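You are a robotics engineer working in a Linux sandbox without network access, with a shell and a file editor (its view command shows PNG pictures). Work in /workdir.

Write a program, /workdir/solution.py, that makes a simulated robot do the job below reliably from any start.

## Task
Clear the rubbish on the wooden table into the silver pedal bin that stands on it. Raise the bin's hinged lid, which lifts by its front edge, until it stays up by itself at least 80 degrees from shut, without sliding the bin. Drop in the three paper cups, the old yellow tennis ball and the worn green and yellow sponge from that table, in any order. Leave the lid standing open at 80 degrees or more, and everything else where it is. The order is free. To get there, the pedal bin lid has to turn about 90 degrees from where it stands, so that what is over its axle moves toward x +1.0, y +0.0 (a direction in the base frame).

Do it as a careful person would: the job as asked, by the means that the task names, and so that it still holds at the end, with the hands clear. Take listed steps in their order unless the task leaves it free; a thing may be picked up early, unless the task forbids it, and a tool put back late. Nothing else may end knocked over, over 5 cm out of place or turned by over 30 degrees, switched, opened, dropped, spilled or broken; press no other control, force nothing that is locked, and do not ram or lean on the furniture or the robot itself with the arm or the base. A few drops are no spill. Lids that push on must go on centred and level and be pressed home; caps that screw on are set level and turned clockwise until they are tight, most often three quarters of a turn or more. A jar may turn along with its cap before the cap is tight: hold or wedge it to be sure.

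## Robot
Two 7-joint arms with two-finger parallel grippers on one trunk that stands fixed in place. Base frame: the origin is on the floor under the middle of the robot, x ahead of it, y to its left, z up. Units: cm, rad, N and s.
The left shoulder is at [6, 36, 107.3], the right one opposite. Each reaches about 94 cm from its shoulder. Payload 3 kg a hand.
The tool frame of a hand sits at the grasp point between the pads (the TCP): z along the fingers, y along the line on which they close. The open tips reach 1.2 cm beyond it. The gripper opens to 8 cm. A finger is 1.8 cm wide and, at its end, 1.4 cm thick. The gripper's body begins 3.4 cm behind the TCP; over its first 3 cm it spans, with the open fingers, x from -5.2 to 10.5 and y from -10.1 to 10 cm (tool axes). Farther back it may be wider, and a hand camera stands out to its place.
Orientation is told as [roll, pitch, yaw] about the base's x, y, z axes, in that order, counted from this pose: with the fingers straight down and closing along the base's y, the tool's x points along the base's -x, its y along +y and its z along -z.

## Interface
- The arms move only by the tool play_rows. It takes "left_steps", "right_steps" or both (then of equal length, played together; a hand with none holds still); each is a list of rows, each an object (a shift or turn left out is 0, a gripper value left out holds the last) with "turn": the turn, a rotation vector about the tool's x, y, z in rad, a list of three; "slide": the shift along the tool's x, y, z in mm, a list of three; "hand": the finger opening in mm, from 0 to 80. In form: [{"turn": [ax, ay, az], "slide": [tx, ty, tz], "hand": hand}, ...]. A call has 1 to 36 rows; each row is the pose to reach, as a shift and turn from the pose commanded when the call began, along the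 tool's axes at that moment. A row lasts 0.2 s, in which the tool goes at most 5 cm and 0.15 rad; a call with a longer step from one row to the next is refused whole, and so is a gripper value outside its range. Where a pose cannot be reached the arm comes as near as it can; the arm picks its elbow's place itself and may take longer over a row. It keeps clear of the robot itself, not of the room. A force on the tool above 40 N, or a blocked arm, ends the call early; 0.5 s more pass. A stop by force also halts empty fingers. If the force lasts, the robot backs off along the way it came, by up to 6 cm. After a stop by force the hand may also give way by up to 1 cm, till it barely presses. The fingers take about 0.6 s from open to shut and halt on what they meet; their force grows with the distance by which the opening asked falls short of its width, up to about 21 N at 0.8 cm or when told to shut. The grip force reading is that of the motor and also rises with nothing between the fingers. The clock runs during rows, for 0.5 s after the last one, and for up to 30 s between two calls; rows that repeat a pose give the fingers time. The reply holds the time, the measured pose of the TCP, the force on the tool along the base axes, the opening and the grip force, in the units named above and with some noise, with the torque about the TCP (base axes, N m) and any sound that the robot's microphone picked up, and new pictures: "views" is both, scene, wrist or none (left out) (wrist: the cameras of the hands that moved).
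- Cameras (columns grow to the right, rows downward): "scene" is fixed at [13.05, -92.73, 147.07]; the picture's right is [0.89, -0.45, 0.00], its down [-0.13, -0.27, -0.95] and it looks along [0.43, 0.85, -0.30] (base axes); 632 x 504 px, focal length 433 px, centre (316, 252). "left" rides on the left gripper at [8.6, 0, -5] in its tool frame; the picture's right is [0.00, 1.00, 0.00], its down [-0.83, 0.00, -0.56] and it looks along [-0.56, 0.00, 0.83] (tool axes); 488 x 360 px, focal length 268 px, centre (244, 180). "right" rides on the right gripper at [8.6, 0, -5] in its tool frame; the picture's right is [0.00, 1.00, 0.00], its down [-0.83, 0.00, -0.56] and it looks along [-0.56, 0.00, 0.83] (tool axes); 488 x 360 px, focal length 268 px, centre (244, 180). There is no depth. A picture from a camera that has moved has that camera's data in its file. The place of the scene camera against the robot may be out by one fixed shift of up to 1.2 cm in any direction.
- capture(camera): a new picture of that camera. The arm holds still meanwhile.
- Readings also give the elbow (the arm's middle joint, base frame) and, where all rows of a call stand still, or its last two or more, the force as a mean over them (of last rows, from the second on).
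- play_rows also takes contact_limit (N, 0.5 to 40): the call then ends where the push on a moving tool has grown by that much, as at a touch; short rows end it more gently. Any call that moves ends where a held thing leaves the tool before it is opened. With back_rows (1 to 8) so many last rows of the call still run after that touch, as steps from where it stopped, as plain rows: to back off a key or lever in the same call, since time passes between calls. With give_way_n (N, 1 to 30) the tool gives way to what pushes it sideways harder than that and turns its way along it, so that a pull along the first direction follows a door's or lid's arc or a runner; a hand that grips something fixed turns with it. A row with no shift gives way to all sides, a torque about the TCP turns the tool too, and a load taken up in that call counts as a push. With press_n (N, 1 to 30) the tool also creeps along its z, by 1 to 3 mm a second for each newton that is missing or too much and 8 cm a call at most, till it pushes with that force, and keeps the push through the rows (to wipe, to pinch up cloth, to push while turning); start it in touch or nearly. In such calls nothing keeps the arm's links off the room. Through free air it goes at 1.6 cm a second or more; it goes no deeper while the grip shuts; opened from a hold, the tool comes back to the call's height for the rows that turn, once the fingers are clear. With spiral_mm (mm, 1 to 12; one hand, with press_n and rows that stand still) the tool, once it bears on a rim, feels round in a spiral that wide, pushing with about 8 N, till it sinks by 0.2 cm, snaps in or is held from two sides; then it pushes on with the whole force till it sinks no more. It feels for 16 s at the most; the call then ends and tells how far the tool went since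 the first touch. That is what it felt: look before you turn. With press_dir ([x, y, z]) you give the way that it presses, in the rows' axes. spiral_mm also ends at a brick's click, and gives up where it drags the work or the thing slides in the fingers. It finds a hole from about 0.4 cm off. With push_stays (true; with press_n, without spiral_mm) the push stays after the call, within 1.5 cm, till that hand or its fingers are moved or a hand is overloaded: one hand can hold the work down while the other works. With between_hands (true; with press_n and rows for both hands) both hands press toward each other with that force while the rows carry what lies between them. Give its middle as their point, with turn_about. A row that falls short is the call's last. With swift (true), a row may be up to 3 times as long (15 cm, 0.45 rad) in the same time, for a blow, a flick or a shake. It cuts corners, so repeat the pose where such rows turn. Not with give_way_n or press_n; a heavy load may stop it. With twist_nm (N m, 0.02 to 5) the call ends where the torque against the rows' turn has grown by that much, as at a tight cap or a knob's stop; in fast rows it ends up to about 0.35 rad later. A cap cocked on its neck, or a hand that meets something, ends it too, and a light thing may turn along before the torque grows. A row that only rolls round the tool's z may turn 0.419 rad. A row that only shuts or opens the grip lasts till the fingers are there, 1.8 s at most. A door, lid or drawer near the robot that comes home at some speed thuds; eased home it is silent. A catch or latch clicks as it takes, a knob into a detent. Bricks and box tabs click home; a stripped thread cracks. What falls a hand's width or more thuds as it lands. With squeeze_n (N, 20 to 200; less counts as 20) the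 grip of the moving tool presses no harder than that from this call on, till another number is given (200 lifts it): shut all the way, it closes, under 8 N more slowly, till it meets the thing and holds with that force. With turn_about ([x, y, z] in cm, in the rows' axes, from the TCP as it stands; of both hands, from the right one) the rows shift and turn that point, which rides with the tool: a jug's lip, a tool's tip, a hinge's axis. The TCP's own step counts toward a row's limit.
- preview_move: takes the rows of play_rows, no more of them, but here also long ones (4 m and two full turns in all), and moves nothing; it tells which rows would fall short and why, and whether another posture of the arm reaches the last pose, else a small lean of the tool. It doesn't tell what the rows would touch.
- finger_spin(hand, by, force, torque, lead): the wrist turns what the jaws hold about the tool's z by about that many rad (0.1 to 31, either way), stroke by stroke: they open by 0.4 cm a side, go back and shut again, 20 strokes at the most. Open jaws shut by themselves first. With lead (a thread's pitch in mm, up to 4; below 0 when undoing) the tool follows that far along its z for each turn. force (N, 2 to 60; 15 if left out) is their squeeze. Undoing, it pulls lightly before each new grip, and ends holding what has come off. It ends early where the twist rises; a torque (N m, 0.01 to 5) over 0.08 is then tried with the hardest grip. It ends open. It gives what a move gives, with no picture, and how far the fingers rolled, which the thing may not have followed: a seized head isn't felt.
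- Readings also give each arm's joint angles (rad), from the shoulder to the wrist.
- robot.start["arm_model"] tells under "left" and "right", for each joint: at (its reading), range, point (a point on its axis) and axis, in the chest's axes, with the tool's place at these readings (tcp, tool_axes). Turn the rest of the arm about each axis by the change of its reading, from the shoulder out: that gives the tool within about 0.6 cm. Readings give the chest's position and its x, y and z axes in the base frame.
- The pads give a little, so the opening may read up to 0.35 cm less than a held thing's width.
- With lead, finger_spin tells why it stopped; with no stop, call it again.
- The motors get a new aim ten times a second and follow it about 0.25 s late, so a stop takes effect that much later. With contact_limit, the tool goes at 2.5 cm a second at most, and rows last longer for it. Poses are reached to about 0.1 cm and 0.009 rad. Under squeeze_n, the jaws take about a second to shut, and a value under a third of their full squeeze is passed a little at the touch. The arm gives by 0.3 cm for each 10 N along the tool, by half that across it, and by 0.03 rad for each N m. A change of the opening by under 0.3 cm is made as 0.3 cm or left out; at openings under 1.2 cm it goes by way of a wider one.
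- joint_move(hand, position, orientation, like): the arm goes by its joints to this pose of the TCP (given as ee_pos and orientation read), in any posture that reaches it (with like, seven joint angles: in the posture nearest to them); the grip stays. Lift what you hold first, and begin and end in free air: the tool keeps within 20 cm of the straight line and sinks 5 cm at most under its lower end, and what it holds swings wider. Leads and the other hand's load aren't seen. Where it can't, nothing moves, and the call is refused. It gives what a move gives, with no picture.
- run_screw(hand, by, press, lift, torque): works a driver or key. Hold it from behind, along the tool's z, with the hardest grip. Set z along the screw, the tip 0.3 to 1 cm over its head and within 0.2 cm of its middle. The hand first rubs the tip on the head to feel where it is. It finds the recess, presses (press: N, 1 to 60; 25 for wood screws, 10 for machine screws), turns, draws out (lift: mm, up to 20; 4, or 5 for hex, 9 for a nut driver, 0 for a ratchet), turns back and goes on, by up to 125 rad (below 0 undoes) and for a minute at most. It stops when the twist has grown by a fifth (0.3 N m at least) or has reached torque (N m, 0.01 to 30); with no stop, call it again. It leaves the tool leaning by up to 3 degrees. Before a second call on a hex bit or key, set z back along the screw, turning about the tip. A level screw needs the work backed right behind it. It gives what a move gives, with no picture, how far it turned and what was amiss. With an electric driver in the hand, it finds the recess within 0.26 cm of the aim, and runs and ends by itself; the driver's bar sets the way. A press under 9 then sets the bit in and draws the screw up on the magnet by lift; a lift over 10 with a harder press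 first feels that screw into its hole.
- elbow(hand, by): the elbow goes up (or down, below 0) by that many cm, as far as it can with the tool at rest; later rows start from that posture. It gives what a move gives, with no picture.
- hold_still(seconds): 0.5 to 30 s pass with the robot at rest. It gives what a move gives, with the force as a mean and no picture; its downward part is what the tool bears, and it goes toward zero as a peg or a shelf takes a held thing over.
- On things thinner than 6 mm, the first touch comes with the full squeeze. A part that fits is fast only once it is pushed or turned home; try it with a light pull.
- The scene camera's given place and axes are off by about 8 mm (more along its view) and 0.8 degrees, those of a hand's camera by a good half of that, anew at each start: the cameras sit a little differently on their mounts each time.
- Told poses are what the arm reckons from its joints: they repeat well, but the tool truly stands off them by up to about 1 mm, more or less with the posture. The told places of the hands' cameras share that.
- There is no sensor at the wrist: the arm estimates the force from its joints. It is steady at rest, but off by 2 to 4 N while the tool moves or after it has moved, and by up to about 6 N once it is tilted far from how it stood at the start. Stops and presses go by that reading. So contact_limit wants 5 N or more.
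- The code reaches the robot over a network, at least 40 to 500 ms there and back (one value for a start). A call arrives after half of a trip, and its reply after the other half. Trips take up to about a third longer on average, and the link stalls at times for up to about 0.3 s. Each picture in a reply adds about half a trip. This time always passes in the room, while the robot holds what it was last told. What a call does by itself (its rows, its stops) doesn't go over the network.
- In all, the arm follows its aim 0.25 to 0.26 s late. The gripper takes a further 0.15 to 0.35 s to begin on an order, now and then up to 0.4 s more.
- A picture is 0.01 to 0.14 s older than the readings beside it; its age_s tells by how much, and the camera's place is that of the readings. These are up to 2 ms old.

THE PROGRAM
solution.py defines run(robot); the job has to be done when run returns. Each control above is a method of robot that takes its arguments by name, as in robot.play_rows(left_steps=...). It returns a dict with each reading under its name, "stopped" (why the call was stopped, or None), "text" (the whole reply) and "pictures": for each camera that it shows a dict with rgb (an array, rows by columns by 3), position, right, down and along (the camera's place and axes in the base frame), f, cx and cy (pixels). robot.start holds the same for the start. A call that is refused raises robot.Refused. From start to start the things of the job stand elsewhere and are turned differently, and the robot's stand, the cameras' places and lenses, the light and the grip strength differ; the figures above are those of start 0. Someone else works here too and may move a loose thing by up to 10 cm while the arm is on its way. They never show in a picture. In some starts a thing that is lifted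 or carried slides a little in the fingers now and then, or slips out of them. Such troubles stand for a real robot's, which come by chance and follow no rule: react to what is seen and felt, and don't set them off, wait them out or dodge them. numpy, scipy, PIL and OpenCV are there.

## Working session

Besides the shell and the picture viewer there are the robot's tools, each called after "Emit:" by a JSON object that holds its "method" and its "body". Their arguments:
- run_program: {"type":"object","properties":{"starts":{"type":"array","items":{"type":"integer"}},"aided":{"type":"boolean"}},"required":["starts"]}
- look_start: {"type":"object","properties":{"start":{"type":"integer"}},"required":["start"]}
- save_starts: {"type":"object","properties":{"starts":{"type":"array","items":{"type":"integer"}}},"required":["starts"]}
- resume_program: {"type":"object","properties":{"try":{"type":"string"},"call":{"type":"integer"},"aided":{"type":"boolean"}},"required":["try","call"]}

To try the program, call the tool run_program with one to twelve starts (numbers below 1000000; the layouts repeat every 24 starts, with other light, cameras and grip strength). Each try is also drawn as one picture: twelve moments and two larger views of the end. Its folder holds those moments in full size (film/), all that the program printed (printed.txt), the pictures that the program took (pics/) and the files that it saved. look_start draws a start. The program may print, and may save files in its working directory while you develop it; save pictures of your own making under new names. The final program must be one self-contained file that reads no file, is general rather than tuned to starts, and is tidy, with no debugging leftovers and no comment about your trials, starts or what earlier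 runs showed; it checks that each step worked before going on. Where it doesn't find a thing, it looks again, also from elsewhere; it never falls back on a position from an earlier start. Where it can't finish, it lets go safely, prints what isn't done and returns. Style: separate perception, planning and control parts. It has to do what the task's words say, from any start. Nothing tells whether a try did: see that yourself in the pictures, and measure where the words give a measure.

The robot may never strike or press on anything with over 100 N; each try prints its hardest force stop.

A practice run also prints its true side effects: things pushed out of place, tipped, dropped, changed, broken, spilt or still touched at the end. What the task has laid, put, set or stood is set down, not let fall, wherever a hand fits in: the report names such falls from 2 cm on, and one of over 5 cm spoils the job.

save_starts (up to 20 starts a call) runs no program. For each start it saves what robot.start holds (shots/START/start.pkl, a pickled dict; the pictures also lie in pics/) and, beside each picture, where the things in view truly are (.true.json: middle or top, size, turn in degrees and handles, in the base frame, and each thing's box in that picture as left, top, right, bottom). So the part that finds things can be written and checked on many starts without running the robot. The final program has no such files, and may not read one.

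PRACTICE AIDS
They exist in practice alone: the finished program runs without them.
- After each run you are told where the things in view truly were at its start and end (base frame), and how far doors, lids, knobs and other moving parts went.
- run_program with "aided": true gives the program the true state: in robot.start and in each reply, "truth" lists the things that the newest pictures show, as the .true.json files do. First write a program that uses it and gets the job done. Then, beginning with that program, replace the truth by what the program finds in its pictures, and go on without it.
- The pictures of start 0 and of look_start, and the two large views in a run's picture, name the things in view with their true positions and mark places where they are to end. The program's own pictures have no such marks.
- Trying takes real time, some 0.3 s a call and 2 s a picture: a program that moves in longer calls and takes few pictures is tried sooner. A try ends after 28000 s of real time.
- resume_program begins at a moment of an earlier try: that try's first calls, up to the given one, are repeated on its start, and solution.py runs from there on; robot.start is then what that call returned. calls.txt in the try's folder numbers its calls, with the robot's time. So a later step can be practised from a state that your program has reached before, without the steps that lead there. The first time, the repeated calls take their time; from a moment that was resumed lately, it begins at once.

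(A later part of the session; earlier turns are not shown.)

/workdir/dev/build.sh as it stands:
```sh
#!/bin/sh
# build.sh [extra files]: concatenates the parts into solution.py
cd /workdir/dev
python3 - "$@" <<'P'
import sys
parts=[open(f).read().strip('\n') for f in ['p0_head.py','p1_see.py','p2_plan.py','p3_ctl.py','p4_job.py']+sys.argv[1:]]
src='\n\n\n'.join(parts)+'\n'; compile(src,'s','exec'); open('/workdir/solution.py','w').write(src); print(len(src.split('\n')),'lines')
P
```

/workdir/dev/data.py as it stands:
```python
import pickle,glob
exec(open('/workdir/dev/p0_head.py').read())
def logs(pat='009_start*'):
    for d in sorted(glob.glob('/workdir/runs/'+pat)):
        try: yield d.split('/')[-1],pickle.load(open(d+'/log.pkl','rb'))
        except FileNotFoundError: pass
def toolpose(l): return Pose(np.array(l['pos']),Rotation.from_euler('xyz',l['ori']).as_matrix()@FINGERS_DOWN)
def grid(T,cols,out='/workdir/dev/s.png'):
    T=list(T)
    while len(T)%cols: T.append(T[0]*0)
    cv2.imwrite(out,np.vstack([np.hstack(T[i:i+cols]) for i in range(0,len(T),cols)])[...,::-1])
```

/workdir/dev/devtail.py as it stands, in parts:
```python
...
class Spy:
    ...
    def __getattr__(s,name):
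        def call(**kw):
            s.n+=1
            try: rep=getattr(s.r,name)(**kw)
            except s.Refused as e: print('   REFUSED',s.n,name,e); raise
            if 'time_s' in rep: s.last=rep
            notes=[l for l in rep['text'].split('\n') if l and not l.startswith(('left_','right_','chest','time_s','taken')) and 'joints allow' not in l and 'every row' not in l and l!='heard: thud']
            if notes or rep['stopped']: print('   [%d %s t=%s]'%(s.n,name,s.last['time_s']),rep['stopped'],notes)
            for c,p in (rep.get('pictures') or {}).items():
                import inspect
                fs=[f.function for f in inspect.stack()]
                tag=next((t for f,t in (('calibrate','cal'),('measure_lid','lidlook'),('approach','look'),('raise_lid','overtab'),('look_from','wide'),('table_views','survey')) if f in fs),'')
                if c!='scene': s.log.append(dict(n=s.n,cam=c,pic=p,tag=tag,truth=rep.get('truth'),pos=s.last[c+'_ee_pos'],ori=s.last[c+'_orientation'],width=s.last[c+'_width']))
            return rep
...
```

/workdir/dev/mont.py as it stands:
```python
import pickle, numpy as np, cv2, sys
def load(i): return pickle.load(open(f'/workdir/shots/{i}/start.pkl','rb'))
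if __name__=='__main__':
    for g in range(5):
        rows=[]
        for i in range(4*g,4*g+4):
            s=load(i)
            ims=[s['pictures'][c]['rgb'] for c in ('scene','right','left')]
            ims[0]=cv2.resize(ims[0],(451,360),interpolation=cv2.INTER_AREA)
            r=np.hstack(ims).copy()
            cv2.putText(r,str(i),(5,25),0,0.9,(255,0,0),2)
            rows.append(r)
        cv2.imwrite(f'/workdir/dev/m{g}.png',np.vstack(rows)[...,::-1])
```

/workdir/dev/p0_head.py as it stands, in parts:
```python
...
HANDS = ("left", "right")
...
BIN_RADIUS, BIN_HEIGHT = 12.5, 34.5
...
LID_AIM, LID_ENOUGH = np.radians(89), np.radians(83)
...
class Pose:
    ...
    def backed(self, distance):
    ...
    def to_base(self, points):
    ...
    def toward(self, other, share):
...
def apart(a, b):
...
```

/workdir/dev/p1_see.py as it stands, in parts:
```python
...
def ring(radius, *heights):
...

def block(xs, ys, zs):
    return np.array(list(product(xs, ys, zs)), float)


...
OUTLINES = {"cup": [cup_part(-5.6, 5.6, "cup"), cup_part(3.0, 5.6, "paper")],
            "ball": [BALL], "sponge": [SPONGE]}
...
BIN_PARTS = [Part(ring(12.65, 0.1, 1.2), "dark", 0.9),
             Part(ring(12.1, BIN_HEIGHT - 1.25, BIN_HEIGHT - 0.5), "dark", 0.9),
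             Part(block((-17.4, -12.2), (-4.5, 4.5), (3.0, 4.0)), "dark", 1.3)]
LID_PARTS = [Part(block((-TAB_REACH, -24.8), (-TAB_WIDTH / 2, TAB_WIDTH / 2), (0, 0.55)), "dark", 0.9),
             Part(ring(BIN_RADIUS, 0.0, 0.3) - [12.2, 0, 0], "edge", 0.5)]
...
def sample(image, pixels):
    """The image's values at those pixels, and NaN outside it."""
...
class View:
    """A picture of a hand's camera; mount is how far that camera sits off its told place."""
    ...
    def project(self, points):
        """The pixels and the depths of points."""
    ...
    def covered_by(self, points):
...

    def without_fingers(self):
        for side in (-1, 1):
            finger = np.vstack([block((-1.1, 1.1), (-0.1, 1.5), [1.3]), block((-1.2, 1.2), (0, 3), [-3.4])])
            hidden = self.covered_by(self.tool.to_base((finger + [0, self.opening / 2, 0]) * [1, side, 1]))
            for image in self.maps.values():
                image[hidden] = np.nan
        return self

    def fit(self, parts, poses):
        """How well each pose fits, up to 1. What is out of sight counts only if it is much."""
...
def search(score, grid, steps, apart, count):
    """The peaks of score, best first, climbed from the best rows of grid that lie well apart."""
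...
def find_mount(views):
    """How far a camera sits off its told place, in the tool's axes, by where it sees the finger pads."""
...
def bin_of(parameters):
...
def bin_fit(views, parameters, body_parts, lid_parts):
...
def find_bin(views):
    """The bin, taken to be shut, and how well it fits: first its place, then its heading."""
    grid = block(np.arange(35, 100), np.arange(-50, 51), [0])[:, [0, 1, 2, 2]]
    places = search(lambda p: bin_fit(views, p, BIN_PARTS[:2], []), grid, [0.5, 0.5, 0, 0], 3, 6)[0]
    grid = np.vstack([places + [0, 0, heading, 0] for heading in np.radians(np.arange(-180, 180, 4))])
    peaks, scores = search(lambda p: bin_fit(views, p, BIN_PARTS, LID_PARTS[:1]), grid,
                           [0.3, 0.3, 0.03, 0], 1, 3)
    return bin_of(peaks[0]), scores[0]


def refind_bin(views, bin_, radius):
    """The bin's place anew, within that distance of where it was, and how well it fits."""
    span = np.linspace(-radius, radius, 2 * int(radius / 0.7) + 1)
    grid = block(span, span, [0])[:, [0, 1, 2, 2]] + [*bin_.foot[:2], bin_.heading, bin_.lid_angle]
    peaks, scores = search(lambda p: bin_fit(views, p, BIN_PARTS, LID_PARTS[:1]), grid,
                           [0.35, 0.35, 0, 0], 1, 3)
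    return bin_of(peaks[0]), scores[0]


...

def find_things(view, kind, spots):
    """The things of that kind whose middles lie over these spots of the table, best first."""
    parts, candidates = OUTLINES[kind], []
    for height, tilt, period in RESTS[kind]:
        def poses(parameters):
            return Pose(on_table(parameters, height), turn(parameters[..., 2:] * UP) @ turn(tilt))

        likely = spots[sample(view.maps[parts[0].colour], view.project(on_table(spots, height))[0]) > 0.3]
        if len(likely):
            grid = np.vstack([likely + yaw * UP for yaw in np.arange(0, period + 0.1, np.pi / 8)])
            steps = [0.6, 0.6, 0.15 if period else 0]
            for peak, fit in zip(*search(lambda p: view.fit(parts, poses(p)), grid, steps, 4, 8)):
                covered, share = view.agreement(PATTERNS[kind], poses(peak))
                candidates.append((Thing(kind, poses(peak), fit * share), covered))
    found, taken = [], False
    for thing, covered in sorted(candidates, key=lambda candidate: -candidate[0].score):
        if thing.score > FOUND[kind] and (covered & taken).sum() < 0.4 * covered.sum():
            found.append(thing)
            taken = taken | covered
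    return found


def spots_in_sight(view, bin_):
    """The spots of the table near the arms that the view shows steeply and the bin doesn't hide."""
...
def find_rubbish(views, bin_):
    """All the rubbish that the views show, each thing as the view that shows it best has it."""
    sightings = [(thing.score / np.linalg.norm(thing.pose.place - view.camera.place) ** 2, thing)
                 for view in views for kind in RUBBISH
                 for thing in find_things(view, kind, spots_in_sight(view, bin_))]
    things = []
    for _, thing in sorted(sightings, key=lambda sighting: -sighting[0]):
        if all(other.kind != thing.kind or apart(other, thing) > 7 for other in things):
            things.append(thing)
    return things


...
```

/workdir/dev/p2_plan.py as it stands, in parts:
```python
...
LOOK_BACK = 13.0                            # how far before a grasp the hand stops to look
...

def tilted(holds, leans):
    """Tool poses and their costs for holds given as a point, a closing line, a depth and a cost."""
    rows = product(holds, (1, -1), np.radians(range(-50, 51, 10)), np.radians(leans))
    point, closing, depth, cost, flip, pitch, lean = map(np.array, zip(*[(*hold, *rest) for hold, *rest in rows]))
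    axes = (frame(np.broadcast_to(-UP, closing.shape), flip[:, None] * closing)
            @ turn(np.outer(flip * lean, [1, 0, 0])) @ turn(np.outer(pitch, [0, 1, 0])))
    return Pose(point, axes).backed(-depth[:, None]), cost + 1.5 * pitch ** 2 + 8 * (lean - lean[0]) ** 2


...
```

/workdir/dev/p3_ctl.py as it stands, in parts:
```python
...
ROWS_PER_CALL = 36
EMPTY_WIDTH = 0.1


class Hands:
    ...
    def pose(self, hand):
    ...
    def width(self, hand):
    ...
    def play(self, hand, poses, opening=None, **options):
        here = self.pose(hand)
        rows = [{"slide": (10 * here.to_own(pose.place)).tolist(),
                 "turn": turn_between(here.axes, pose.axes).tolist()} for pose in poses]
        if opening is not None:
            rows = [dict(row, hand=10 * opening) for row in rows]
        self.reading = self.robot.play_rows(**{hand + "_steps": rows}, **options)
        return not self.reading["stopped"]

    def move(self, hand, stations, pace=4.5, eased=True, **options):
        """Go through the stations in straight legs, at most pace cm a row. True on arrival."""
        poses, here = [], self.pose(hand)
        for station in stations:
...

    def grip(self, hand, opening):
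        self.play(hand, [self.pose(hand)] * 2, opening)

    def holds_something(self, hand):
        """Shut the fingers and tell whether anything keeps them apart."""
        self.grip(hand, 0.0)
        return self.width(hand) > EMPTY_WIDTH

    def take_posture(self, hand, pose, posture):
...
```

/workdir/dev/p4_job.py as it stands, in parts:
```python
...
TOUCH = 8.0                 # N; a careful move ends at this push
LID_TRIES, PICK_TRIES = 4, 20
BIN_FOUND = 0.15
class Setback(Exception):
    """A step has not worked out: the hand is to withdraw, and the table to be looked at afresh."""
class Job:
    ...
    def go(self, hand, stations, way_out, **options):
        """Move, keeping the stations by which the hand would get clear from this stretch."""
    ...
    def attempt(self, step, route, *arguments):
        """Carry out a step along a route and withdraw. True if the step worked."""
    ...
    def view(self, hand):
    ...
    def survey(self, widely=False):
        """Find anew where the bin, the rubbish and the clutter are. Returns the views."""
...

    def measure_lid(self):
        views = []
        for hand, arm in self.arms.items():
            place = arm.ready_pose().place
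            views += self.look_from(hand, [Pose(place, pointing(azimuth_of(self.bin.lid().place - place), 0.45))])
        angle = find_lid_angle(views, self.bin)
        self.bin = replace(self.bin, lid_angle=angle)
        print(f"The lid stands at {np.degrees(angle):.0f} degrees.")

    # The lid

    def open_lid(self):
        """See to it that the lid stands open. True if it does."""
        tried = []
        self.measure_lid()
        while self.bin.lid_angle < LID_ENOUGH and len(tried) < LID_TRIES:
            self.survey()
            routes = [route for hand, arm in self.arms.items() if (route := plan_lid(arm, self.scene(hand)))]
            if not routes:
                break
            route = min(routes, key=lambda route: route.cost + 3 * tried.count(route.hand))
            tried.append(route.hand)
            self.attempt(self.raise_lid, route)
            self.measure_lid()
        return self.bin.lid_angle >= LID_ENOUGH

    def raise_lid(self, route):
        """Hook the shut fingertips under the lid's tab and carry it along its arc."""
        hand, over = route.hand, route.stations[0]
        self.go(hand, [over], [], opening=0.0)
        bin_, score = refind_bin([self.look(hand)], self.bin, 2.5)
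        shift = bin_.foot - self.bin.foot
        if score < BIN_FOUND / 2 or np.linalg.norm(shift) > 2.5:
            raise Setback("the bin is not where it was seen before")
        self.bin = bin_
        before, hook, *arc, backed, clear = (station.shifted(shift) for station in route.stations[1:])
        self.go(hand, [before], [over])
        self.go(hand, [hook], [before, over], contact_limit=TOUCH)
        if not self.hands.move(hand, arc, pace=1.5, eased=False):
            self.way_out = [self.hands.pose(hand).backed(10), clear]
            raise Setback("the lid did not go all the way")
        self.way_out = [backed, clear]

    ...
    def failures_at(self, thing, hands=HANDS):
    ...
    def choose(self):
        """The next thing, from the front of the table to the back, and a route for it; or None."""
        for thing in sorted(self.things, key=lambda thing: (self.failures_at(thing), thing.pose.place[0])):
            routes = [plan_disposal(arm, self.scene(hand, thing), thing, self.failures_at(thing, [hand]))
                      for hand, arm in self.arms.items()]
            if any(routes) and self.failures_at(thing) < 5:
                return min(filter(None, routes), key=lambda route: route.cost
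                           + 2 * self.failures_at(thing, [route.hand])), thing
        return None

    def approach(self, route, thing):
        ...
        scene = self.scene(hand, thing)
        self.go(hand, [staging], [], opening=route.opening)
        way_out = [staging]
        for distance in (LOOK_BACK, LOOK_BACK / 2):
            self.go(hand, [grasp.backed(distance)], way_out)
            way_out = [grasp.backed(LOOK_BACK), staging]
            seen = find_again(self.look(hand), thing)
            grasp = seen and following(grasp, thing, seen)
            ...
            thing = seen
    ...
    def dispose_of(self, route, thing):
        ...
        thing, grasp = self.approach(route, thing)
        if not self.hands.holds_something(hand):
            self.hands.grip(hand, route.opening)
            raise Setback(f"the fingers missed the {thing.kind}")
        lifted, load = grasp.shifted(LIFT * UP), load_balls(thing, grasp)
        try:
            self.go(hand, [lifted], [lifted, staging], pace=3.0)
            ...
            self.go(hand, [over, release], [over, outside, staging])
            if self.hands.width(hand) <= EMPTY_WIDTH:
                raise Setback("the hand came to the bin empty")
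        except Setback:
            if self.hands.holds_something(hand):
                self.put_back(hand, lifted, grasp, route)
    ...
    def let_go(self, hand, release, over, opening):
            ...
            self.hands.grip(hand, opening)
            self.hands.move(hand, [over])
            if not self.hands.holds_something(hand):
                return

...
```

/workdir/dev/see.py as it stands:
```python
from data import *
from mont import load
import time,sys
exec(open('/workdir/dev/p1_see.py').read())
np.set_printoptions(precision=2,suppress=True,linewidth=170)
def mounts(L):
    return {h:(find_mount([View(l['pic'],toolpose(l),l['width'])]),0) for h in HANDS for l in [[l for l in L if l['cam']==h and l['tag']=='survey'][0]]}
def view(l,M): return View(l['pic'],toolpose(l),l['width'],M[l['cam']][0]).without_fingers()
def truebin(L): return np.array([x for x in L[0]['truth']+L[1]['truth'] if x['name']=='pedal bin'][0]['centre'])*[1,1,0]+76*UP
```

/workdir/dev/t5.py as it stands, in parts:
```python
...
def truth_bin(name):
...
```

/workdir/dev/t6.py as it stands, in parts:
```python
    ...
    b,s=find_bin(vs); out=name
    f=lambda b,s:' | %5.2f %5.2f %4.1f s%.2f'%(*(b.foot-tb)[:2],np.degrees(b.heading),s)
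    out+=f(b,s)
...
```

Emit:
{"method": "resume_program", "body": {"try": "011_start1", "call": 94}}

```text
start 1: the program ran to its end; ended at 248 s after 11 calls; force stops 0; side effects: none; picture: runs/013_start1/film.png
truly, at the start (base frame, cm): pedal bin lid middle [64.9, 10.0, 112.3], turned to -0.0 degrees (shut 0.0, open 94.0); paper cup middle [70.5, -18.7, 81.6], turned 103.0 degrees; pedal bin middle [65.0, 10.0, 93.2], turned -90.0 degrees; paper cup middle [72.9, 37.2, 81.6], turned 85.0 degrees; paper cup middle [83.8, -1.3, 81.6], turned 83.0 degrees; tennis ball middle [84.6, 35.8, 79.3], turned 122.0 degrees; sponge middle [36.2, 23.2, 77.6]
truly, at the end (base frame, cm): pedal bin lid middle [78.8, 10.0, 123.5], turned to 89.4 degrees (shut 0.0, open 94.0); pedal bin middle [65.0, 10.0, 93.2], turned -90.0 degrees; paper cup middle [59.9, 34.3, 79.7], turned -11.0 degrees; paper cup middle [83.8, -1.3, 81.6], turned 83.0 degrees; tennis ball middle [84.6, 35.8, 79.3], turned 122.0 degrees
truly, parts that move: pedal bin lid turns from 0 (shut) to 94 (open) degrees: -0 at the start, -0 to 89.4 on the way, 89.4 at the end; pedal turns from 0 (shut) to 6 (open) degrees: -0 at the start, -0 to -0 on the way, -0 at the end; table box left latch turns from 0 (shut) to 150 (open) degrees: 148 at the start, 148 to 148 on the way, 148 at the end; table box right latch turns from 0 (shut) to 150 (open) degrees: 148 at the start, 148 to 148 on the way, 148 at the end; table box carry handle turns from 0 (shut) to 92 (open) degrees: -0 at the start, -0 to -0 on the way, -0 at the end; dial turns from 0 (shut) to 355 (open) degrees: 0 at the start, 0 to 0 on the way, 0 at the end; kitchen scale tare button slides from 0 (shut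) to 2 (open) mm: -0 at the start, -0 to -0 on the way, -0 at the end
time_s: 232.7
left_ee_pos: [63.85, 36.99, 124.51]
left_orientation: [0.113, -0.695, -0.597]
left_contact_force: [0.1, -0.9, -0.5]
left_wrist_torque: [0.24, 0.23, -0.11]
left_width: 0.0
left_finger_force: 3.2
left_joint angles: [1.025, -0.501, -0.956, 2.157, -0.222, 0.628, -0.431]
left_elbow: [5.99, 48.89, 137.31]
right_ee_pos: [30.98, -36.02, 142.29]
right_orientation: [-0.003, 0.0, 0.004]
right_contact_force: [0.1, -1.0, -1.4]
right_wrist_torque: [0.23, 0.13, -0.21]
right_width: 7.99
right_finger_force: 0.0
right_joint angles: [0.002, -0.677, 0.0, 1.74, -0.003, 2.079, -0.003]
right_elbow: [-7.39, -36.01, 137.1]
left joints allow a turn about the tool's z of: [3.665, -2.793]
chest position: [-0.02, -0.02, 107.3]
chest axes: [[1.0, 0.0001, 0.0001], [-0.0001, 1.0, 0.0], [-0.0001, 0.0, 1.0]]
60 7.99 0.0 0.0 19.7
60 6.01 0.1 0.0 19.7
50 5.02 0.0 0.0 19.4
50 5.02 0.0 0.0 19.4
70 7.0 0.1 0.0 20.2
70 7.0 0.0 0.0 19.6
60 6.01 0.0 0.0 19.6
60 6.01 0.0 0.0 19.7
0 0.0 19.0 0.0 19.8
```

```bash
cd /workdir; cat > solution.py <<'E'
def run(robot):
    print(robot.start['text'][:300])
    robot.capture(camera='left')
    r=robot.play_rows(left_steps=[{"slide":[0,0,0]}]*3)
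    print(r['left_width'],r['left_finger_force'])
E
```

```text
(no output)
```

Emit:
{"method": "resume_program", "body": {"try": "011_start1", "call": 93}}

```text
start 1: the program ran to its end; ended at 232 s after 2 calls; force stops 0; side effects: cup is still touched; picture: runs/014_start1/film.png
truly, at the start (base frame, cm): pedal bin lid middle [64.9, 10.0, 112.3], turned to -0.0 degrees (shut 0.0, open 94.0); paper cup middle [70.5, -18.7, 81.6], turned 103.0 degrees; pedal bin middle [65.0, 10.0, 93.2], turned -90.0 degrees; paper cup middle [72.9, 37.2, 81.6], turned 85.0 degrees; paper cup middle [83.8, -1.3, 81.6], turned 83.0 degrees; tennis ball middle [84.6, 35.8, 79.3], turned 122.0 degrees; sponge middle [36.2, 23.2, 77.6]
truly, at the end (base frame, cm): pedal bin lid middle [78.8, 10.0, 123.5], turned to 89.4 degrees (shut 0.0, open 94.0); pedal bin middle [65.0, 10.0, 93.2], turned -90.0 degrees; paper cup middle [74.3, 36.3, 94.3], turned 59.0 degrees; paper cup middle [83.8, -1.3, 81.6], turned 83.0 degrees; tennis ball middle [84.6, 35.8, 79.3], turned 122.0 degrees; tee shirt middle [83.6, 61.0, 78.2], its own corners (two of the hem, then the upper outer ends) [[109.1, 49.5, 76.3], [109.1, 65.8, 76.9], [74.6, 70.5, 79.5], [73.5, 50.3, 80.6]], the middle of its top edge [61.6, 61.4, 76.8], 34% lying open; pedal middle [50.0, 10.0, 79.9], turned to -0.0 degrees (shut 0.0, open 6.0)
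truly, parts that move: pedal bin lid turns from 0 (shut) to 94 (open) degrees: -0 at the start, -0 to 89.4 on the way, 89.4 at the end; pedal turns from 0 (shut) to 6 (open) degrees: -0 at the start, -0 to -0 on the way, -0 at the end; table box left latch turns from 0 (shut) to 150 (open) degrees: 148 at the start, 148 to 148 on the way, 148 at the end; table box right latch turns from 0 (shut) to 150 (open) degrees: 148 at the start, 148 to 148 on the way, 148 at the end; table box carry handle turns from 0 (shut) to 92 (open) degrees: -0 at the start, -0 to -0 on the way, -0 at the end; dial turns from 0 (shut) to 355 (open) degrees: 0 at the start, 0 to 0 on the way, 0 at the end; kitchen scale tare button slides from 0 (shut) to 2 (open) mm: -0 at the start, -0 to -0 on the way, -0 at the end
time_s: 229.7
left_ee_pos: [72.49, 32.84, 98.53]
left_orientation: [0.111, -0.695, -0.595]
left_contact_force: [-0.4, -1.2, -1.0]
left_wrist_torque: [0.03, 0.19, -0.08]
left_width: 0.49
left_finger_force: 24.8
left_joint angles: [2.292, -0.469, -2.26, 2.183, -0.183, 0.026, -0.517]
left_elbow: [23.29
0.49 25.7
```

```bash
cd /workdir; ls runs/014_start1/pics | tail -4; cd dev; python3 - <<'E'
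from see import *
name,L=next(logs('011_start1'))
T=[l['pic']['rgb'] for l in L if l['n'] in (88,90)]
f=sorted(glob.glob('/workdir/runs/014_start1/pics/*_left.png'))[-1]
T.append(cv2.imread(f)[...,::-1]); grid(T,3)
E
```

```text
120_left.json
120_left.png
```

View /workdir/dev/s.png

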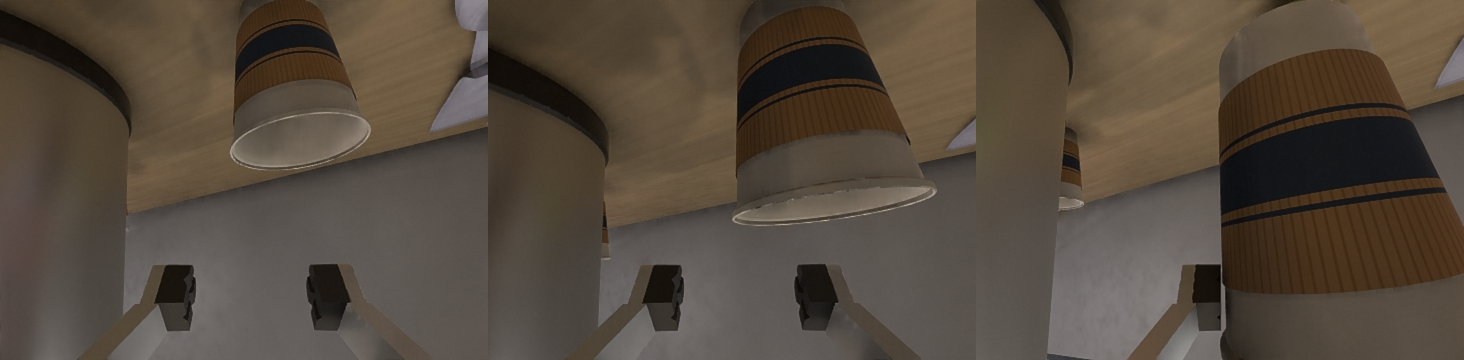

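```bash
cd /workdir/dev; python3 - <<'E'
import re
def sub(f,a,b):
    s=open(f).read(); assert s.count(a)==1,(f,a,s.count(a)); open(f,'w').write(s.replace(a,b))
# perception
sub('p1_see.py','''    def without_fingers(self):''','''    def shows(self, points):
        """Whether nearly all of the points are within the picture and clear of the fingers."""
        return np.isfinite(sample(self.maps["table"], self.project(points)[0])).mean() > 0.9

    def without_fingers(self):''')
sub('p1_see.py','''                 for thing in find_things(view, kind, spots_in_sight(view, bin_))]''','''                 for thing in find_things(view, kind, spots_in_sight(view, bin_))
                 if view.shows(thing.pose.to_base(OUTLINES[kind][0].points))]''')
sub('p1_see.py','''    """All the rubbish that the views show, each thing as the view that shows it best has it."""''','''    """All the rubbish that the views show whole, each thing as the view that shows it best has it."""''')
s=open('p1_see.py').read()
a=s.index('def refind_bin'); b=s.index('def find_things')
s=s[:a]+'''def refind_bin(views, bin_, radius, swing=0.0):
    """The bin anew, within that distance of where it was and turned by a few swings, and its fit."""
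    span = np.linspace(-radius, radius, 2 * int(radius / 0.7) + 1)
    grid = block(span, span, [0], [0]) + [*bin_.foot[:2], bin_.heading, bin_.lid_angle]
    peaks, scores = search(lambda p: bin_fit(views, p, BIN_PARTS, LID_PARTS), grid,
                           [0.35, 0.35, swing, 0], 1, 3)
    return bin_of(peaks[0]), scores[0]


def mouth_is_open(views, bin_):
    """Whether the black inside of the bin shows where the shut lid would be."""
    mouth = bin_.pose.to_base(ring(BIN_RADIUS - 2, BIN_HEIGHT))
    return np.nanmedian(np.concatenate([view.maps["dark"][view.covered_by(mouth)] for view in views])) > 1.5


def find_lid_angle(views, bin_):
    degrees = np.arange(20, 100, 0.5) if mouth_is_open(views, bin_) else np.arange(0, 40, 0.5)
    grid = block(bin_.foot[:1], bin_.foot[1:2], [bin_.heading], np.radians(degrees))
    return grid[bin_fit(views, grid, [], LID_PARTS).argmax(), 3]


'''+s[b:]
s=s.replace('''def block(xs, ys, zs):
    return np.array(list(product(xs, ys, zs)), float)''','''def block(*ranges):
    return np.array(list(product(*ranges)), float)''')
s=s.replace('''np.arange(-50, 51), [0])[:, [0, 1, 2, 2]]''','''np.arange(-50, 51), [0], [0])''')
open('p1_see.py','w').write(s)
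# control
sub('p3_ctl.py','''EMPTY_WIDTH = 0.1
''','''EMPTY_WIDTH = 0.1
LIGHT_GRIP = 2.5            # N; well under what crushes a paper cup
''')
sub('p3_ctl.py','''        self.reading = self.robot.play_rows(**{hand + "_steps": rows}, **options)
        return not self.reading["stopped"]
''','''        try:
            self.reading = self.robot.play_rows(**{hand + "_steps": rows}, **options)
        except self.robot.Refused:
            return False
        return not self.reading["stopped"]
''')
sub('p3_ctl.py','''    def grip(self, hand, opening):
        self.play(hand, [self.pose(hand)] * 2, opening)

    def holds_something(self, hand):
        """Shut the fingers and tell whether anything keeps them apart."""
        self.grip(hand, 0.0)
        return self.width(hand) > EMPTY_WIDTH
''','''    def grip(self, hand, opening=None):
        """Stand still while the fingers go to that opening, or settle on the last one."""
        for _ in range(2):
            if self.play(hand, [self.pose(hand)] * 2, opening):
                return

    def grip_lightly(self, hand):
        """Narrow the fingers bit by bit until they feel something."""
        for opening in np.arange(self.width(hand) - 0.6, 4.5, -0.32):
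            self.grip(hand, opening)
            if self.reading[hand + "_finger_force"] > LIGHT_GRIP:
                return

    def holds_something(self, hand):
        return self.width(hand) > EMPTY_WIDTH and self.reading[hand + "_finger_force"] > LIGHT_GRIP / 4
''')
# planning
sub('p2_plan.py','''def tilted(holds, leans):''','''def is_crushable(thing):
    """Whether the thing is held across a hollow body: only a standing cup is held by its rim."""
    return thing.kind == "cup" and thing.pose.axes[2, 2] <= 0.7


def tilted(holds, leans):''')
# job
sub('p4_job.py','''    def measure_lid(self):
        views = []''','''    def measure_lid(self):
        """Find the lid's angle from two slanting views of the bin. Returns the views."""
        views = []''')
sub('p4_job.py','''degrees.")

    # The lid''','''degrees.")
        return views

    # The lid''')
sub('p4_job.py','''        self.measure_lid()
        while self.bin.lid_angle < LID_ENOUGH and len(tried) < LID_TRIES:
            self.survey()
''','''        views = self.measure_lid()
        while self.bin.lid_angle < LID_ENOUGH and len(tried) < LID_TRIES:
            views += self.survey()
            self.bin = refind_bin(views, self.bin, 2.5, swing=0.03)[0]
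''')
sub('p4_job.py','''            self.attempt(self.raise_lid, route)
            self.measure_lid()''','''            self.attempt(self.raise_lid, route)
            views = self.measure_lid()''')
sub('p4_job.py','score < BIN_FOUND / 2 or','score < BIN_FOUND or')
sub('p4_job.py','''            if any(routes) and self.failures_at(thing) < 5:''','''            if any(routes) and self.failures_at(thing) < (5 if self.due[thing.kind] > 0 else 1):''')
sub('p4_job.py','''        self.go(hand, [staging], [], opening=route.opening)
        way_out = [staging]
        for distance in (LOOK_BACK, LOOK_BACK / 2):
            self.go(hand, [grasp.backed(distance)], way_out)
''','''        self.go(hand, [staging], [], opening=route.opening)
        way_out = [staging]
        self.go(hand, [staging.toward(grasp.backed(LOOK_BACK), 0.65)], way_out)
        for distance in (LOOK_BACK, LOOK_BACK / 2):
            self.go(hand, [grasp.backed(distance)], way_out, contact_limit=TOUCH)
''')
sub('p4_job.py','''        if not self.hands.holds_something(hand):
            self.hands.grip(hand, route.opening)
''','''        if is_crushable(thing):
            self.hands.grip_lightly(hand)
        else:
            self.hands.grip(hand, 0.0)
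        if not self.hands.holds_something(hand):
            self.hands.grip(hand, route.opening)
''')
sub('p4_job.py','''            if self.hands.width(hand) <= EMPTY_WIDTH:
                raise Setback("the hand came to the bin empty")
        except Setback:
''','''            if not self.hands.holds_something(hand):
                raise Setback("the hand came to the bin empty")
        except Setback:
            self.hands.grip(hand)
''')
sub('p4_job.py','''            self.hands.move(hand, [over])
            if not''','''            self.hands.move(hand, [over])
            self.hands.grip(hand, 0.0)
            if not''')
sub('devtail.py',"and l!='heard: thud'","and l!='heard: thud' and not l.startswith(('stops so far','stopped in'))")
E
./build.sh devtail.py; cat > t7.py <<'E'
from t5 import *
for name,L in logs(sys.argv[1]):
    M={h:(find_mount([View(l['pic'],toolpose(l),l['width']) for l in L if l['cam']==h and l['tag']=='cal']),0) for h in HANDS}
    tb=truth_bin(name)
    vs=[view(l,M) for l in L if l['tag']=='survey'][:2]; vl=[view(l,M) for l in L if l['tag']=='lidlook']; vo=[view(l,M) for l in L if l['tag']=='overtab'][:1]
    b,s=find_bin(vs); out=name
    f=lambda b,s:' | %5.2f %5.2f %4.1f s%.2f'%(*(b.foot-tb)[:2],np.degrees(b.heading),s)
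    out+=f(b,s)+' lid %.1f'%np.degrees(find_lid_angle(vl[:2],b))
    out+=f(*refind_bin(vs,b,11))
    b2,s=refind_bin(vs+vl[:2],b,2.5,0.03); out+=f(b2,s)
    b3,s=refind_bin(vo,b2,2.5); out+=f(b3,s)
    a=find_lid_angle(vl[-2:],b3); out+=' lid %.1f'%np.degrees(a)
    out+=f(*refind_bin([view(l,M) for l in L if l['tag']=='survey'][-2:],replace(b3,lid_angle=a),11))
    print(out)
E
python3 t7.py '01[01]_*'
```

```text
1279 lines
010_start0 | -0.26 -0.64 -4.2 s0.30 lid 0.0 | -0.39  0.40 -4.2 s0.33 | -0.49 -0.13 -0.9 s0.39 | -0.19  0.41 -0.9 s0.25 lid 87.0 | -0.53  0.59 -0.9 s0.22
011_start1 |  0.53 -0.16 -0.6 s0.36 lid 0.0 |  0.57 -0.09 -0.6 s0.41 |  0.58 -0.14 -0.6 s0.46 |  0.31 -0.06 -0.6 s0.30 lid 91.5 |  0.31 -0.04 -0.6 s0.29
011_start12 |  0.46  0.21  0.6 s0.45 lid 0.0 |  0.44  0.31  0.6 s0.51 |  0.41  0.35  0.8 s0.50 |  0.18 -0.19  0.8 s0.28 lid 89.5 |  0.58  0.16  0.8 s0.31
011_start13 | -0.25  0.55 -0.7 s0.44 lid 0.0 | -0.23  0.55 -0.7 s0.49 | -0.40  0.33 -0.9 s0.42 | -0.05  0.23 -0.9 s0.30 lid 88.0 | -0.19  0.67 -0.9 s0.28
011_start14 |  0.24  0.05 -0.5 s0.35 lid 0.0 |  0.28  0.28 -0.5 s0.40 |  0.08  0.20 -0.3 s0.45 |  0.18 -0.05 -0.3 s0.28 lid 88.5 |  0.31  0.14 -0.3 s0.29
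011_start15 | -0.93  0.13 -0.7 s0.35 lid 0.0 | -0.97  0.13 -0.7 s0.43 | -0.84  0.30 -0.0 s0.41 | -0.26  0.25 -0.0 s0.24 lid 90.0 | -0.09  0.37 -0.0 s0.28
011_start18 |  0.22  0.15  0.6 s0.25 lid 0.0 |  0.20 -0.00  0.6 s0.31 |  0.10 -0.10  0.1 s0.34 | -0.15  0.20  0.1 s0.24 lid 88.5 |  0.23  0.09  0.1 s0.26
```

```bash
cd /workdir/dev; sed -i 's/self.due\[thing.kind\] > 0 else 1)/self.due[thing.kind] > 0 else 2)/' p4_job.py; ./build.sh devtail.py
```

```text
1279 lines
```

Emit:
{"method": "run_program", "body": {"starts": [1,18,6,11,16,17,19,37]}}

```text
start 1: the program ran to its end; ended at 406 s after 161 calls; force stops 0; side effects: none; picture: runs/015_start1/film.png
truly, at the start (base frame, cm): pedal bin lid middle [64.9, 10.0, 112.3], turned to -0.0 degrees (shut 0.0, open 94.0); paper cup middle [70.5, -18.7, 81.6], turned 103.0 degrees; pedal bin middle [65.0, 10.0, 93.2], turned -90.0 degrees; paper cup middle [72.9, 37.2, 81.6], turned 85.0 degrees; paper cup middle [83.8, -1.3, 81.6], turned 83.0 degrees; tennis ball middle [84.6, 35.8, 79.3], turned 122.0 degrees; sponge middle [36.2, 23.2, 77.6]
truly, at the end (base frame, cm): pedal bin lid middle [78.9, 10.0, 123.5], turned to 89.9 degrees (shut 0.0, open 94.0); pedal bin middle [65.0, 10.0, 93.2], turned -90.0 degrees
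truly, parts that move: pedal bin lid turns from 0 (shut) to 94 (open) degrees: -0 at the start, -0 to 89.9 on the way, 89.9 at the end; pedal turns from 0 (shut) to 6 (open) degrees: -0 at the start, -0 to -0 on the way, -0 at the end; table box left latch turns from 0 (shut) to 150 (open) degrees: 148 at the start, 148 to 148 on the way, 148 at the end; table box carry handle turns from 0 (shut) to 92 (open) degrees: -0 at the start, -0 to -0 on the way, -0 at the end
The lid stands at 0 degrees.
   bin [65.6  9.8] [65.4  9.9] -0.3 left
The lid stands at 91 degrees.
   sponge [36.3 23.2] up1.0 s0.92/0.96 d0.7 right c1.2 n 42 Dropped a sponge into the bin.
   cup [ 70.4 -18.6] up1.0 s0.70/0.51 d0.4 right c1.1 n 63 Dropped a cup into the bin.
Setback: the cup is not where it was seen before.
   cup [65.6 38.5] up1.0 s0.78/0.88 d1.1 left c0.9 n 97    [104 play_rows t=261.0] None ['heard: thud, thud']
Dropped a cup into the bin.
   cup [83.9 -1.1] up1.0 s0.80/0.56 d0.4 right c4.9 n 119 Dropped a cup into the bin.
   ball [84.8 35.7] up1.0 s0.60/0.84 d1.3 left c1.5 n 141    [148 play_rows t=376.2] None ['heard: thud, thud']
Dropped a ball into the bin.
The lid stands at 92 degrees.
The rubbish is in the bin and the lid stands open.
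time 405.4

start 18: the program ran to its end; ended at 411 s after 166 calls; force stops 0; side effects: none; picture: runs/015_start18/film.png
truly, at the start (base frame, cm): pedal bin lid middle [59.9, 15.0, 112.3], turned to -0.0 degrees (shut 0.0, open 94.0); paper cup middle [50.7, -9.0, 81.6], turned -170.0 degrees; pedal bin middle [60.0, 15.0, 93.2], turned -90.0 degrees; paper cup middle [47.9, 42.0, 81.6], turned 77.0 degrees; paper cup middle [68.8, -7.0, 81.6], turned 38.0 degrees; tennis ball middle [82.2, 40.9, 79.3], turned -101.0 degrees; sponge middle [26.6, 23.4, 77.6]
truly, at the end (base frame, cm): pedal bin lid middle [73.1, 15.0, 123.6], turned to 86.4 degrees (shut 0.0, open 94.0); pedal bin middle [60.0, 15.0, 93.2], turned -90.0 degrees
truly, parts that move: pedal bin lid turns from 0 (shut) to 94 (open) degrees: -0 at the start, -0 to 86.4 on the way, 86.4 at the end; pedal turns from 0 (shut) to 6 (open) degrees: -0 at the start, -0 to -0 on the way, -0 at the end; table box left latch turns from 0 (shut) to 150 (open) degrees: 148 at the start, 148 to 148 on the way, 148 at the end; table box carry handle turns from 0 (shut) to 92 (open) degrees: -0 at the start, -0 to -0 on the way, -0 at the end
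The lid stands at 0 degrees.
   bin [60.1 14.9] [58.9 15.4] -0.1 right
The lid stands at 88 degrees.
   cup [47.9 42. ] up1.0 s0.81/0.87 d0.6 left c0.8 n 42 Dropped a cup into the bin.
   cup [50.9 -9.1] up1.0 s0.80/0.69 d0.8 left c0.5 n 64 Dropped a cup into the bin.
   cup [68.8 -7. ] up1.0 s0.67/0.81 d0.7 right c0.6 n 86 Dropped a cup into the bin.
   ball [82.2 40.9] up1.0 s0.63/0.86 d0.6 left c3.6 n 108 Dropped a ball into the bin.
   sponge [26.3 23.3] up1.0 s0.93/0.96 d0.5 right c2.7 n 146 Dropped a sponge into the bin.
The lid stands at 88 degrees.
The rubbish is in the bin and the lid stands open.
time 411.2

start 6: the program ran to its end; ended at 348 s after 163 calls; force stops 0; side effects: none; picture: runs/015_start6/film.png
truly, at the start (base frame, cm): pedal bin lid middle [69.9, 10.0, 112.3], turned to -0.0 degrees (shut 0.0, open 94.0); paper cup middle [61.2, -10.7, 81.6], turned 87.0 degrees; pedal bin middle [70.0, 10.0, 93.2], turned -90.0 degrees; paper cup middle [55.6, 40.3, 81.6], turned -175.0 degrees; paper cup middle [83.8, -9.9, 81.6], turned 150.0 degrees; tennis ball middle [84.0, 29.1, 79.3], turned 72.0 degrees; sponge middle [38.9, 24.5, 77.6]
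truly, at the end (base frame, cm): pedal bin lid middle [83.7, 10.0, 123.5], turned to 89.2 degrees (shut 0.0, open 94.0); pedal bin middle [70.0, 10.0, 93.2], turned -90.0 degrees
truly, parts that move: pedal bin lid turns from 0 (shut) to 94 (open) degrees: -0 at the start, -0 to 89.2 on the way, 89.2 at the end; pedal turns from 0 (shut) to 6 (open) degrees: -0 at the start, -0 to -0 on the way, -0 at the end; table box left latch turns from 0 (shut) to 150 (open) degrees: 148 at the start, 148 to 148 on the way, 148 at the end; table box carry handle turns from 0 (shut) to 92 (open) degrees: -0 at the start, -0 to -0 on the way, -0 at the end
The lid stands at 0 degrees.
   bin [69.7 10. ] [70.1  9.7] -0.0 left
The lid stands at 88 degrees.
   sponge [38.8 24.4] up1.0 s0.93/0.96 d0.2 right c1.2 n 43 Dropped a sponge into the bin.
   cup [55.6 40.4] up1.0 s0.59/0.79 d0.2 left c0.6 n 65 Dropped a cup into the bin.
Setback: the cup is not where it was seen before.
   cup [ 61.1 -17.3] up1.0 s0.53/0.74 d0.3 left c0.5 n 99 Dropped a cup into the bin.
   ball [84.1 28.8] up1.0 s0.72/0.86 d0.6 left c2.3 n 121 Dropped a ball into the bin.
   cup [83.8 -9.9] up1.0 s0.77/0.71 d0.1 right c1.2 n 143 Dropped a cup into the bin.
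The lid stands at 88 degrees.
The rubbish is in the bin and the lid stands open.
time 347.8

start 11: the program ran to its end; ended at 327 s after 151 calls; force stops 0; side effects: none; picture: runs/015_start11/film.png
truly, at the start (base frame, cm): pedal bin lid middle [59.9, -5.0, 112.3], turned to -0.0 degrees (shut 0.0, open 94.0); paper cup middle [51.7, -25.2, 81.6], turned -25.0 degrees; pedal bin middle [60.0, -5.0, 93.2], turned -90.0 degrees; paper cup middle [52.2, 15.3, 81.6], turned -13.0 degrees; paper cup middle [67.0, -28.6, 81.6], turned -29.0 degrees; tennis ball middle [46.3, 31.6, 79.3], turned 18.0 degrees; sponge middle [28.9, -0.1, 77.6]
truly, at the end (base frame, cm): pedal bin lid middle [73.8, -5.0, 123.5], turned to 89.4 degrees (shut 0.0, open 94.0); pedal bin middle [60.0, -5.0, 93.2], turned -90.0 degrees; paper cup middle [61.6, -0.9, 96.3], turned -44.0 degrees
truly, parts that move: pedal bin lid turns from 0 (shut) to 94 (open) degrees: -0 at the start, -0 to 89.4 on the way, 89.4 at the end; pedal turns from 0 (shut) to 6 (open) degrees: -0 at the start, -0 to -0 on the way, -0 at the end; table box left latch turns from 0 (shut) to 150 (open) degrees: 148 at the start, 148 to 148 on the way, 148 at the end; table box carry handle turns from 0 (shut) to 92 (open) degrees: -0 at the start, -0 to -0 on the way, -0 at the end
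The lid stands at 0 degrees.
   bin [59.9 -4.7] [60.  -4.6] -0.1 left
The lid stands at 90 degrees.
   sponge [28.6 -0.1] up1.0 s0.92/0.98 d0.6 right c0.9 n 43 Dropped a sponge into the bin.
   ball [46.3 31.2] up1.0 s0.75/0.83 d0.9 right c0.8 n 65 Dropped a ball into the bin.
   cup [ 51.5 -25.4] up1.0 s0.48/0.69 d0.4 right c0.5 n 87 Dropped a cup into the bin.
   cup [52.2 15.4] up1.0 s0.67/0.79 d0.1 left c0.5 n 109 Dropped a cup into the bin.
   cup [ 67.1 -28.6] up1.0 s0.70/0.75 d0.2 right c1.0 n 131 Dropped a cup into the bin.
The lid stands at 90 degrees.
The rubbish is in the bin and the lid stands open.
time 327.4

start 16: the program ran to its end; ended at 373 s after 163 calls; force stops 0; side effects: none; picture: runs/015_start16/film.png
truly, at the start (base frame, cm): pedal bin lid middle [59.9, -5.0, 112.3], turned to -0.0 degrees (shut 0.0, open 94.0); paper cup middle [61.7, -35.6, 81.6], turned -132.0 degrees; pedal bin middle [60.0, -5.0, 93.2], turned -90.0 degrees; paper cup middle [46.1, 33.6, 81.6], turned -21.0 degrees; paper cup middle [80.7, -32.5, 81.6], turned -124.0 degrees; tennis ball middle [66.6, 29.7, 79.3], turned -6.0 degrees; sponge middle [34.4, -14.3, 77.6]
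truly, at the end (base frame, cm): pedal bin lid middle [73.8, -5.0, 123.5], turned to 89.6 degrees (shut 0.0, open 94.0); paper cup middle [58.8, -2.6, 90.0], turned -110.0 degrees; pedal bin middle [60.0, -5.0, 93.2], turned -90.0 degrees
truly, parts that move: pedal bin lid turns from 0 (shut) to 94 (open) degrees: -0 at the start, -0 to 89.6 on the way, 89.6 at the end; pedal turns from 0 (shut) to 6 (open) degrees: -0 at the start, -0 to -0 on the way, -0 at the end; table box left latch turns from 0 (shut) to 150 (open) degrees: 148 at the start, 148 to 148 on the way, 148 at the end; table box carry handle turns from 0 (shut) to 92 (open) degrees: -0 at the start, -0 to -0 on the way, -0 at the end; table box right latch turns from 0 (shut) to 150 (open) degrees: 148 at the start, 148 to 148 on the way, 148 at the end
The lid stands at 0 degrees.
   bin [60. -5.] [59.9 -5.4] 1.2 left
The lid stands at 89 degrees.
   sponge [ 34.4 -14.2] up1.0 s0.89/0.98 d0.3 left c0.8 n 42 Dropped a sponge into the bin.
   cup [46.  33.6] up1.0 s0.67/0.88 d0.4 right c0.5 n 63 Dropped a cup into the bin.
   cup [ 61.7 -35.7] up1.0 s0.56/0.56 d0.4 right c3.0 n 85    [87 play_rows t=201.3] stopped in row 7 (right hand): the held thing left the tool; the commanded pose is now the measured one []
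Setback: the cup slipped out of the fingers.
   ball [66.5 29.3] up1.0 s0.65/0.85 d0.3 left c5.1 n 101 Dropped a ball into the bin.
   cup [ 80.7 -32.5] up1.0 s0.78/0.60 d0.7 right c1.4 n 123 Dropped a cup into the bin.
   cup [ 62.4 -35.9] up1.0 s0.60/0.52 d0.3 right c3.0 n 144 Dropped a cup into the bin.
The lid stands at 89 degrees.
The rubbish is in the bin and the lid stands open.
time 373.4

start 17: the program ran to its end; ended at 324 s after 149 calls; force stops 0; side effects: none; picture: runs/015_start17/film.png
truly, at the start (base frame, cm): pedal bin lid middle [59.9, 10.0, 112.3], turned to -0.0 degrees (shut 0.0, open 94.0); paper cup middle [47.5, -21.9, 81.6], turned 85.0 degrees; pedal bin middle [60.0, 10.0, 93.2], turned -90.0 degrees; paper cup middle [51.6, 40.4, 81.6], turned -93.0 degrees; paper cup middle [59.6, -18.7, 81.6], turned -177.0 degrees; tennis ball middle [64.2, 40.8, 79.3], turned 95.0 degrees; sponge middle [34.4, 11.9, 77.6]
truly, at the end (base frame, cm): pedal bin lid middle [73.4, 10.0, 123.6], turned to 87.7 degrees (shut 0.0, open 94.0); pedal bin middle [60.0, 10.0, 93.2], turned -90.0 degrees
truly, parts that move: pedal bin lid turns from 0 (shut) to 94 (open) degrees: -0 at the start, -0 to 87.7 on the way, 87.7 at the end; pedal turns from 0 (shut) to 6 (open) degrees: -0 at the start, -0 to -0 on the way, -0 at the end; table box left latch turns from 0 (shut) to 150 (open) degrees: 148 at the start, 148 to 148 on the way, 148 at the end; table box carry handle turns from 0 (shut) to 92 (open) degrees: -0 at the start, -0 to -0 on the way, -0 at the end; table box right latch turns from 0 (shut) to 150 (open) degrees: 148 at the start, 148 to 148 on the way, 148 at the end
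The lid stands at 0 degrees.
   bin [59.8 10. ] [59.6  9.4] 0.1 right
The lid stands at 90 degrees.
   sponge [34.1 11.6] up1.0 s0.92/0.95 d0.3 right c0.7 n 42 Dropped a sponge into the bin.
   cup [ 47.6 -21.8] up1.0 s0.48/0.62 d0.3 left c0.5 n 63 Dropped a cup into the bin.
   cup [51.6 40.4] up1.0 s0.53/0.87 d0.2 left c0.5 n 85 Dropped a cup into the bin.
   cup [ 59.5 -18.9] up1.0 s0.54/0.79 d0.1 left c0.8 n 107 Dropped a cup into the bin.
   ball [64.1 40.8] up1.0 s0.74/0.83 d0.3 left c3.6 n 129 Dropped a ball into the bin.
The lid stands at 90 degrees.
The rubbish is in the bin and the lid stands open.
time 324.2

start 19: the program ran to its end; ended at 372 s after 149 calls; force stops 0; side effects: none; picture: runs/015_start19/film.png
truly, at the start (base frame, cm): pedal bin lid middle [59.9, -5.0, 112.3], turned to -0.0 degrees (shut 0.0, open 94.0); paper cup middle [68.9, -29.7, 81.6], turned -51.0 degrees; pedal bin middle [60.0, -5.0, 93.2], turned -90.0 degrees; paper cup middle [45.9, 26.9, 81.6], turned 160.0 degrees; paper cup middle [83.5, -23.5, 81.6], turned -83.0 degrees; tennis ball middle [60.6, 21.6, 79.3], turned 22.0 degrees; sponge middle [28.9, 26.6, 77.6]
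truly, at the end (base frame, cm): pedal bin lid middle [73.8, -5.0, 123.5], turned to 89.4 degrees (shut 0.0, open 94.0); pedal bin middle [60.0, -5.0, 93.2], turned -90.0 degrees; paper cup middle [62.8, -1.0, 97.4], turned -32.0 degrees
truly, parts that move: pedal bin lid turns from 0 (shut) to 94 (open) degrees: -0 at the start, -0 to 89.4 on the way, 89.4 at the end; pedal turns from 0 (shut) to 6 (open) degrees: -0 at the start, -0 to -0 on the way, -0 at the end; table box left latch turns from 0 (shut) to 150 (open) degrees: 148 at the start, 148 to 148 on the way, 148 at the end; table box carry handle turns from 0 (shut) to 92 (open) degrees: -0 at the start, -0 to -0 on the way, -0 at the end
The lid stands at 0 degrees.
   bin [59.7 -4.8] [59.9 -4.8] -0.0 left
The lid stands at 90 degrees.
   sponge [28.9 26.4] up1.0 s0.93/0.94 d0.8 right c2.6 n 42 Dropped a sponge into the bin.
   cup [45.8 27. ] up1.0 s0.54/0.85 d0.1 right c0.5 n 63 Dropped a cup into the bin.
   ball [60.3 21.3] up1.0 s0.59/0.77 d0.7 right c1.1 n 85 Dropped a ball into the bin.
   cup [ 68.9 -29.6] up1.0 s0.70/0.72 d0.1 right c0.5 n 107 Dropped a cup into the bin.
   cup [ 83.4 -23.4] up1.0 s0.79/0.84 d0.1 right c1.4 n 129 Dropped a cup into the bin.
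The lid stands at 90 degrees.
The rubbish is in the bin and the lid stands open.
time 371.7

start 37: the program ran to its end; ended at 320 s after 145 calls; force stops 0; side effects: none; picture: runs/015_start37/film.png
truly, at the start (base frame, cm): pedal bin lid middle [74.9, 5.0, 112.3], turned to -0.0 degrees (shut 0.0, open 94.0); paper cup middle [61.5, -26.2, 81.6], turned -25.0 degrees; pedal bin middle [75.0, 5.0, 93.2], turned -90.0 degrees; paper cup middle [87.4, 28.7, 81.6], turned 47.0 degrees; paper cup middle [76.0, -21.3, 81.6], turned -118.0 degrees; tennis ball middle [61.4, 41.0, 79.3], turned 49.0 degrees; sponge middle [53.8, 11.8, 77.6]
truly, at the end (base frame, cm): pedal bin lid middle [88.7, 5.0, 123.5], turned to 88.9 degrees (shut 0.0, open 94.0); pedal bin middle [75.0, 5.0, 93.2], turned -90.0 degrees
truly, parts that move: pedal bin lid turns from 0 (shut) to 94 (open) degrees: -0 at the start, -0 to 88.9 on the way, 88.9 at the end; pedal turns from 0 (shut) to 6 (open) degrees: -0 at the start, -0 to -0 on the way, -0 at the end; table box left latch turns from 0 (shut) to 150 (open) degrees: 148 at the start, 148 to 148 on the way, 148 at the end; table box right latch turns from 0 (shut) to 150 (open) degrees: 148 at the start, 148 to 148 on the way, 148 at the end; table box carry handle turns from 0 (shut) to 92 (open) degrees: -0 at the start, -0 to -0 on the way, -0 at the end
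The lid stands at 0 degrees.
   bin [74.7  4.9] [74.9  4.9] 1.2 left
The lid stands at 90 degrees.
   sponge [53.6 11.7] up1.0 s0.91/0.83 d1.2 right c13.9 n 42 Dropped a sponge into the bin.
   cup [ 61.5 -26.3] up1.0 s0.44/0.55 d0.2 left c1.1 n 62 Dropped a cup into the bin.
   ball [61.3 41. ] up1.0 s0.61/0.82 d0.6 left c2.4 n 82 Dropped a ball into the bin.
   cup [ 75.8 -21.2] up1.0 s0.58/0.63 d0.1 right c1.0 n 103 Dropped a cup into the bin.
   cup [87.6 28.7] up1.0 s0.67/0.71 d1.2 left c1.7 n 125 Dropped a cup into the bin.
The lid stands at 90 degrees.
The rubbish is in the bin and the lid stands open.
time 320.2
```

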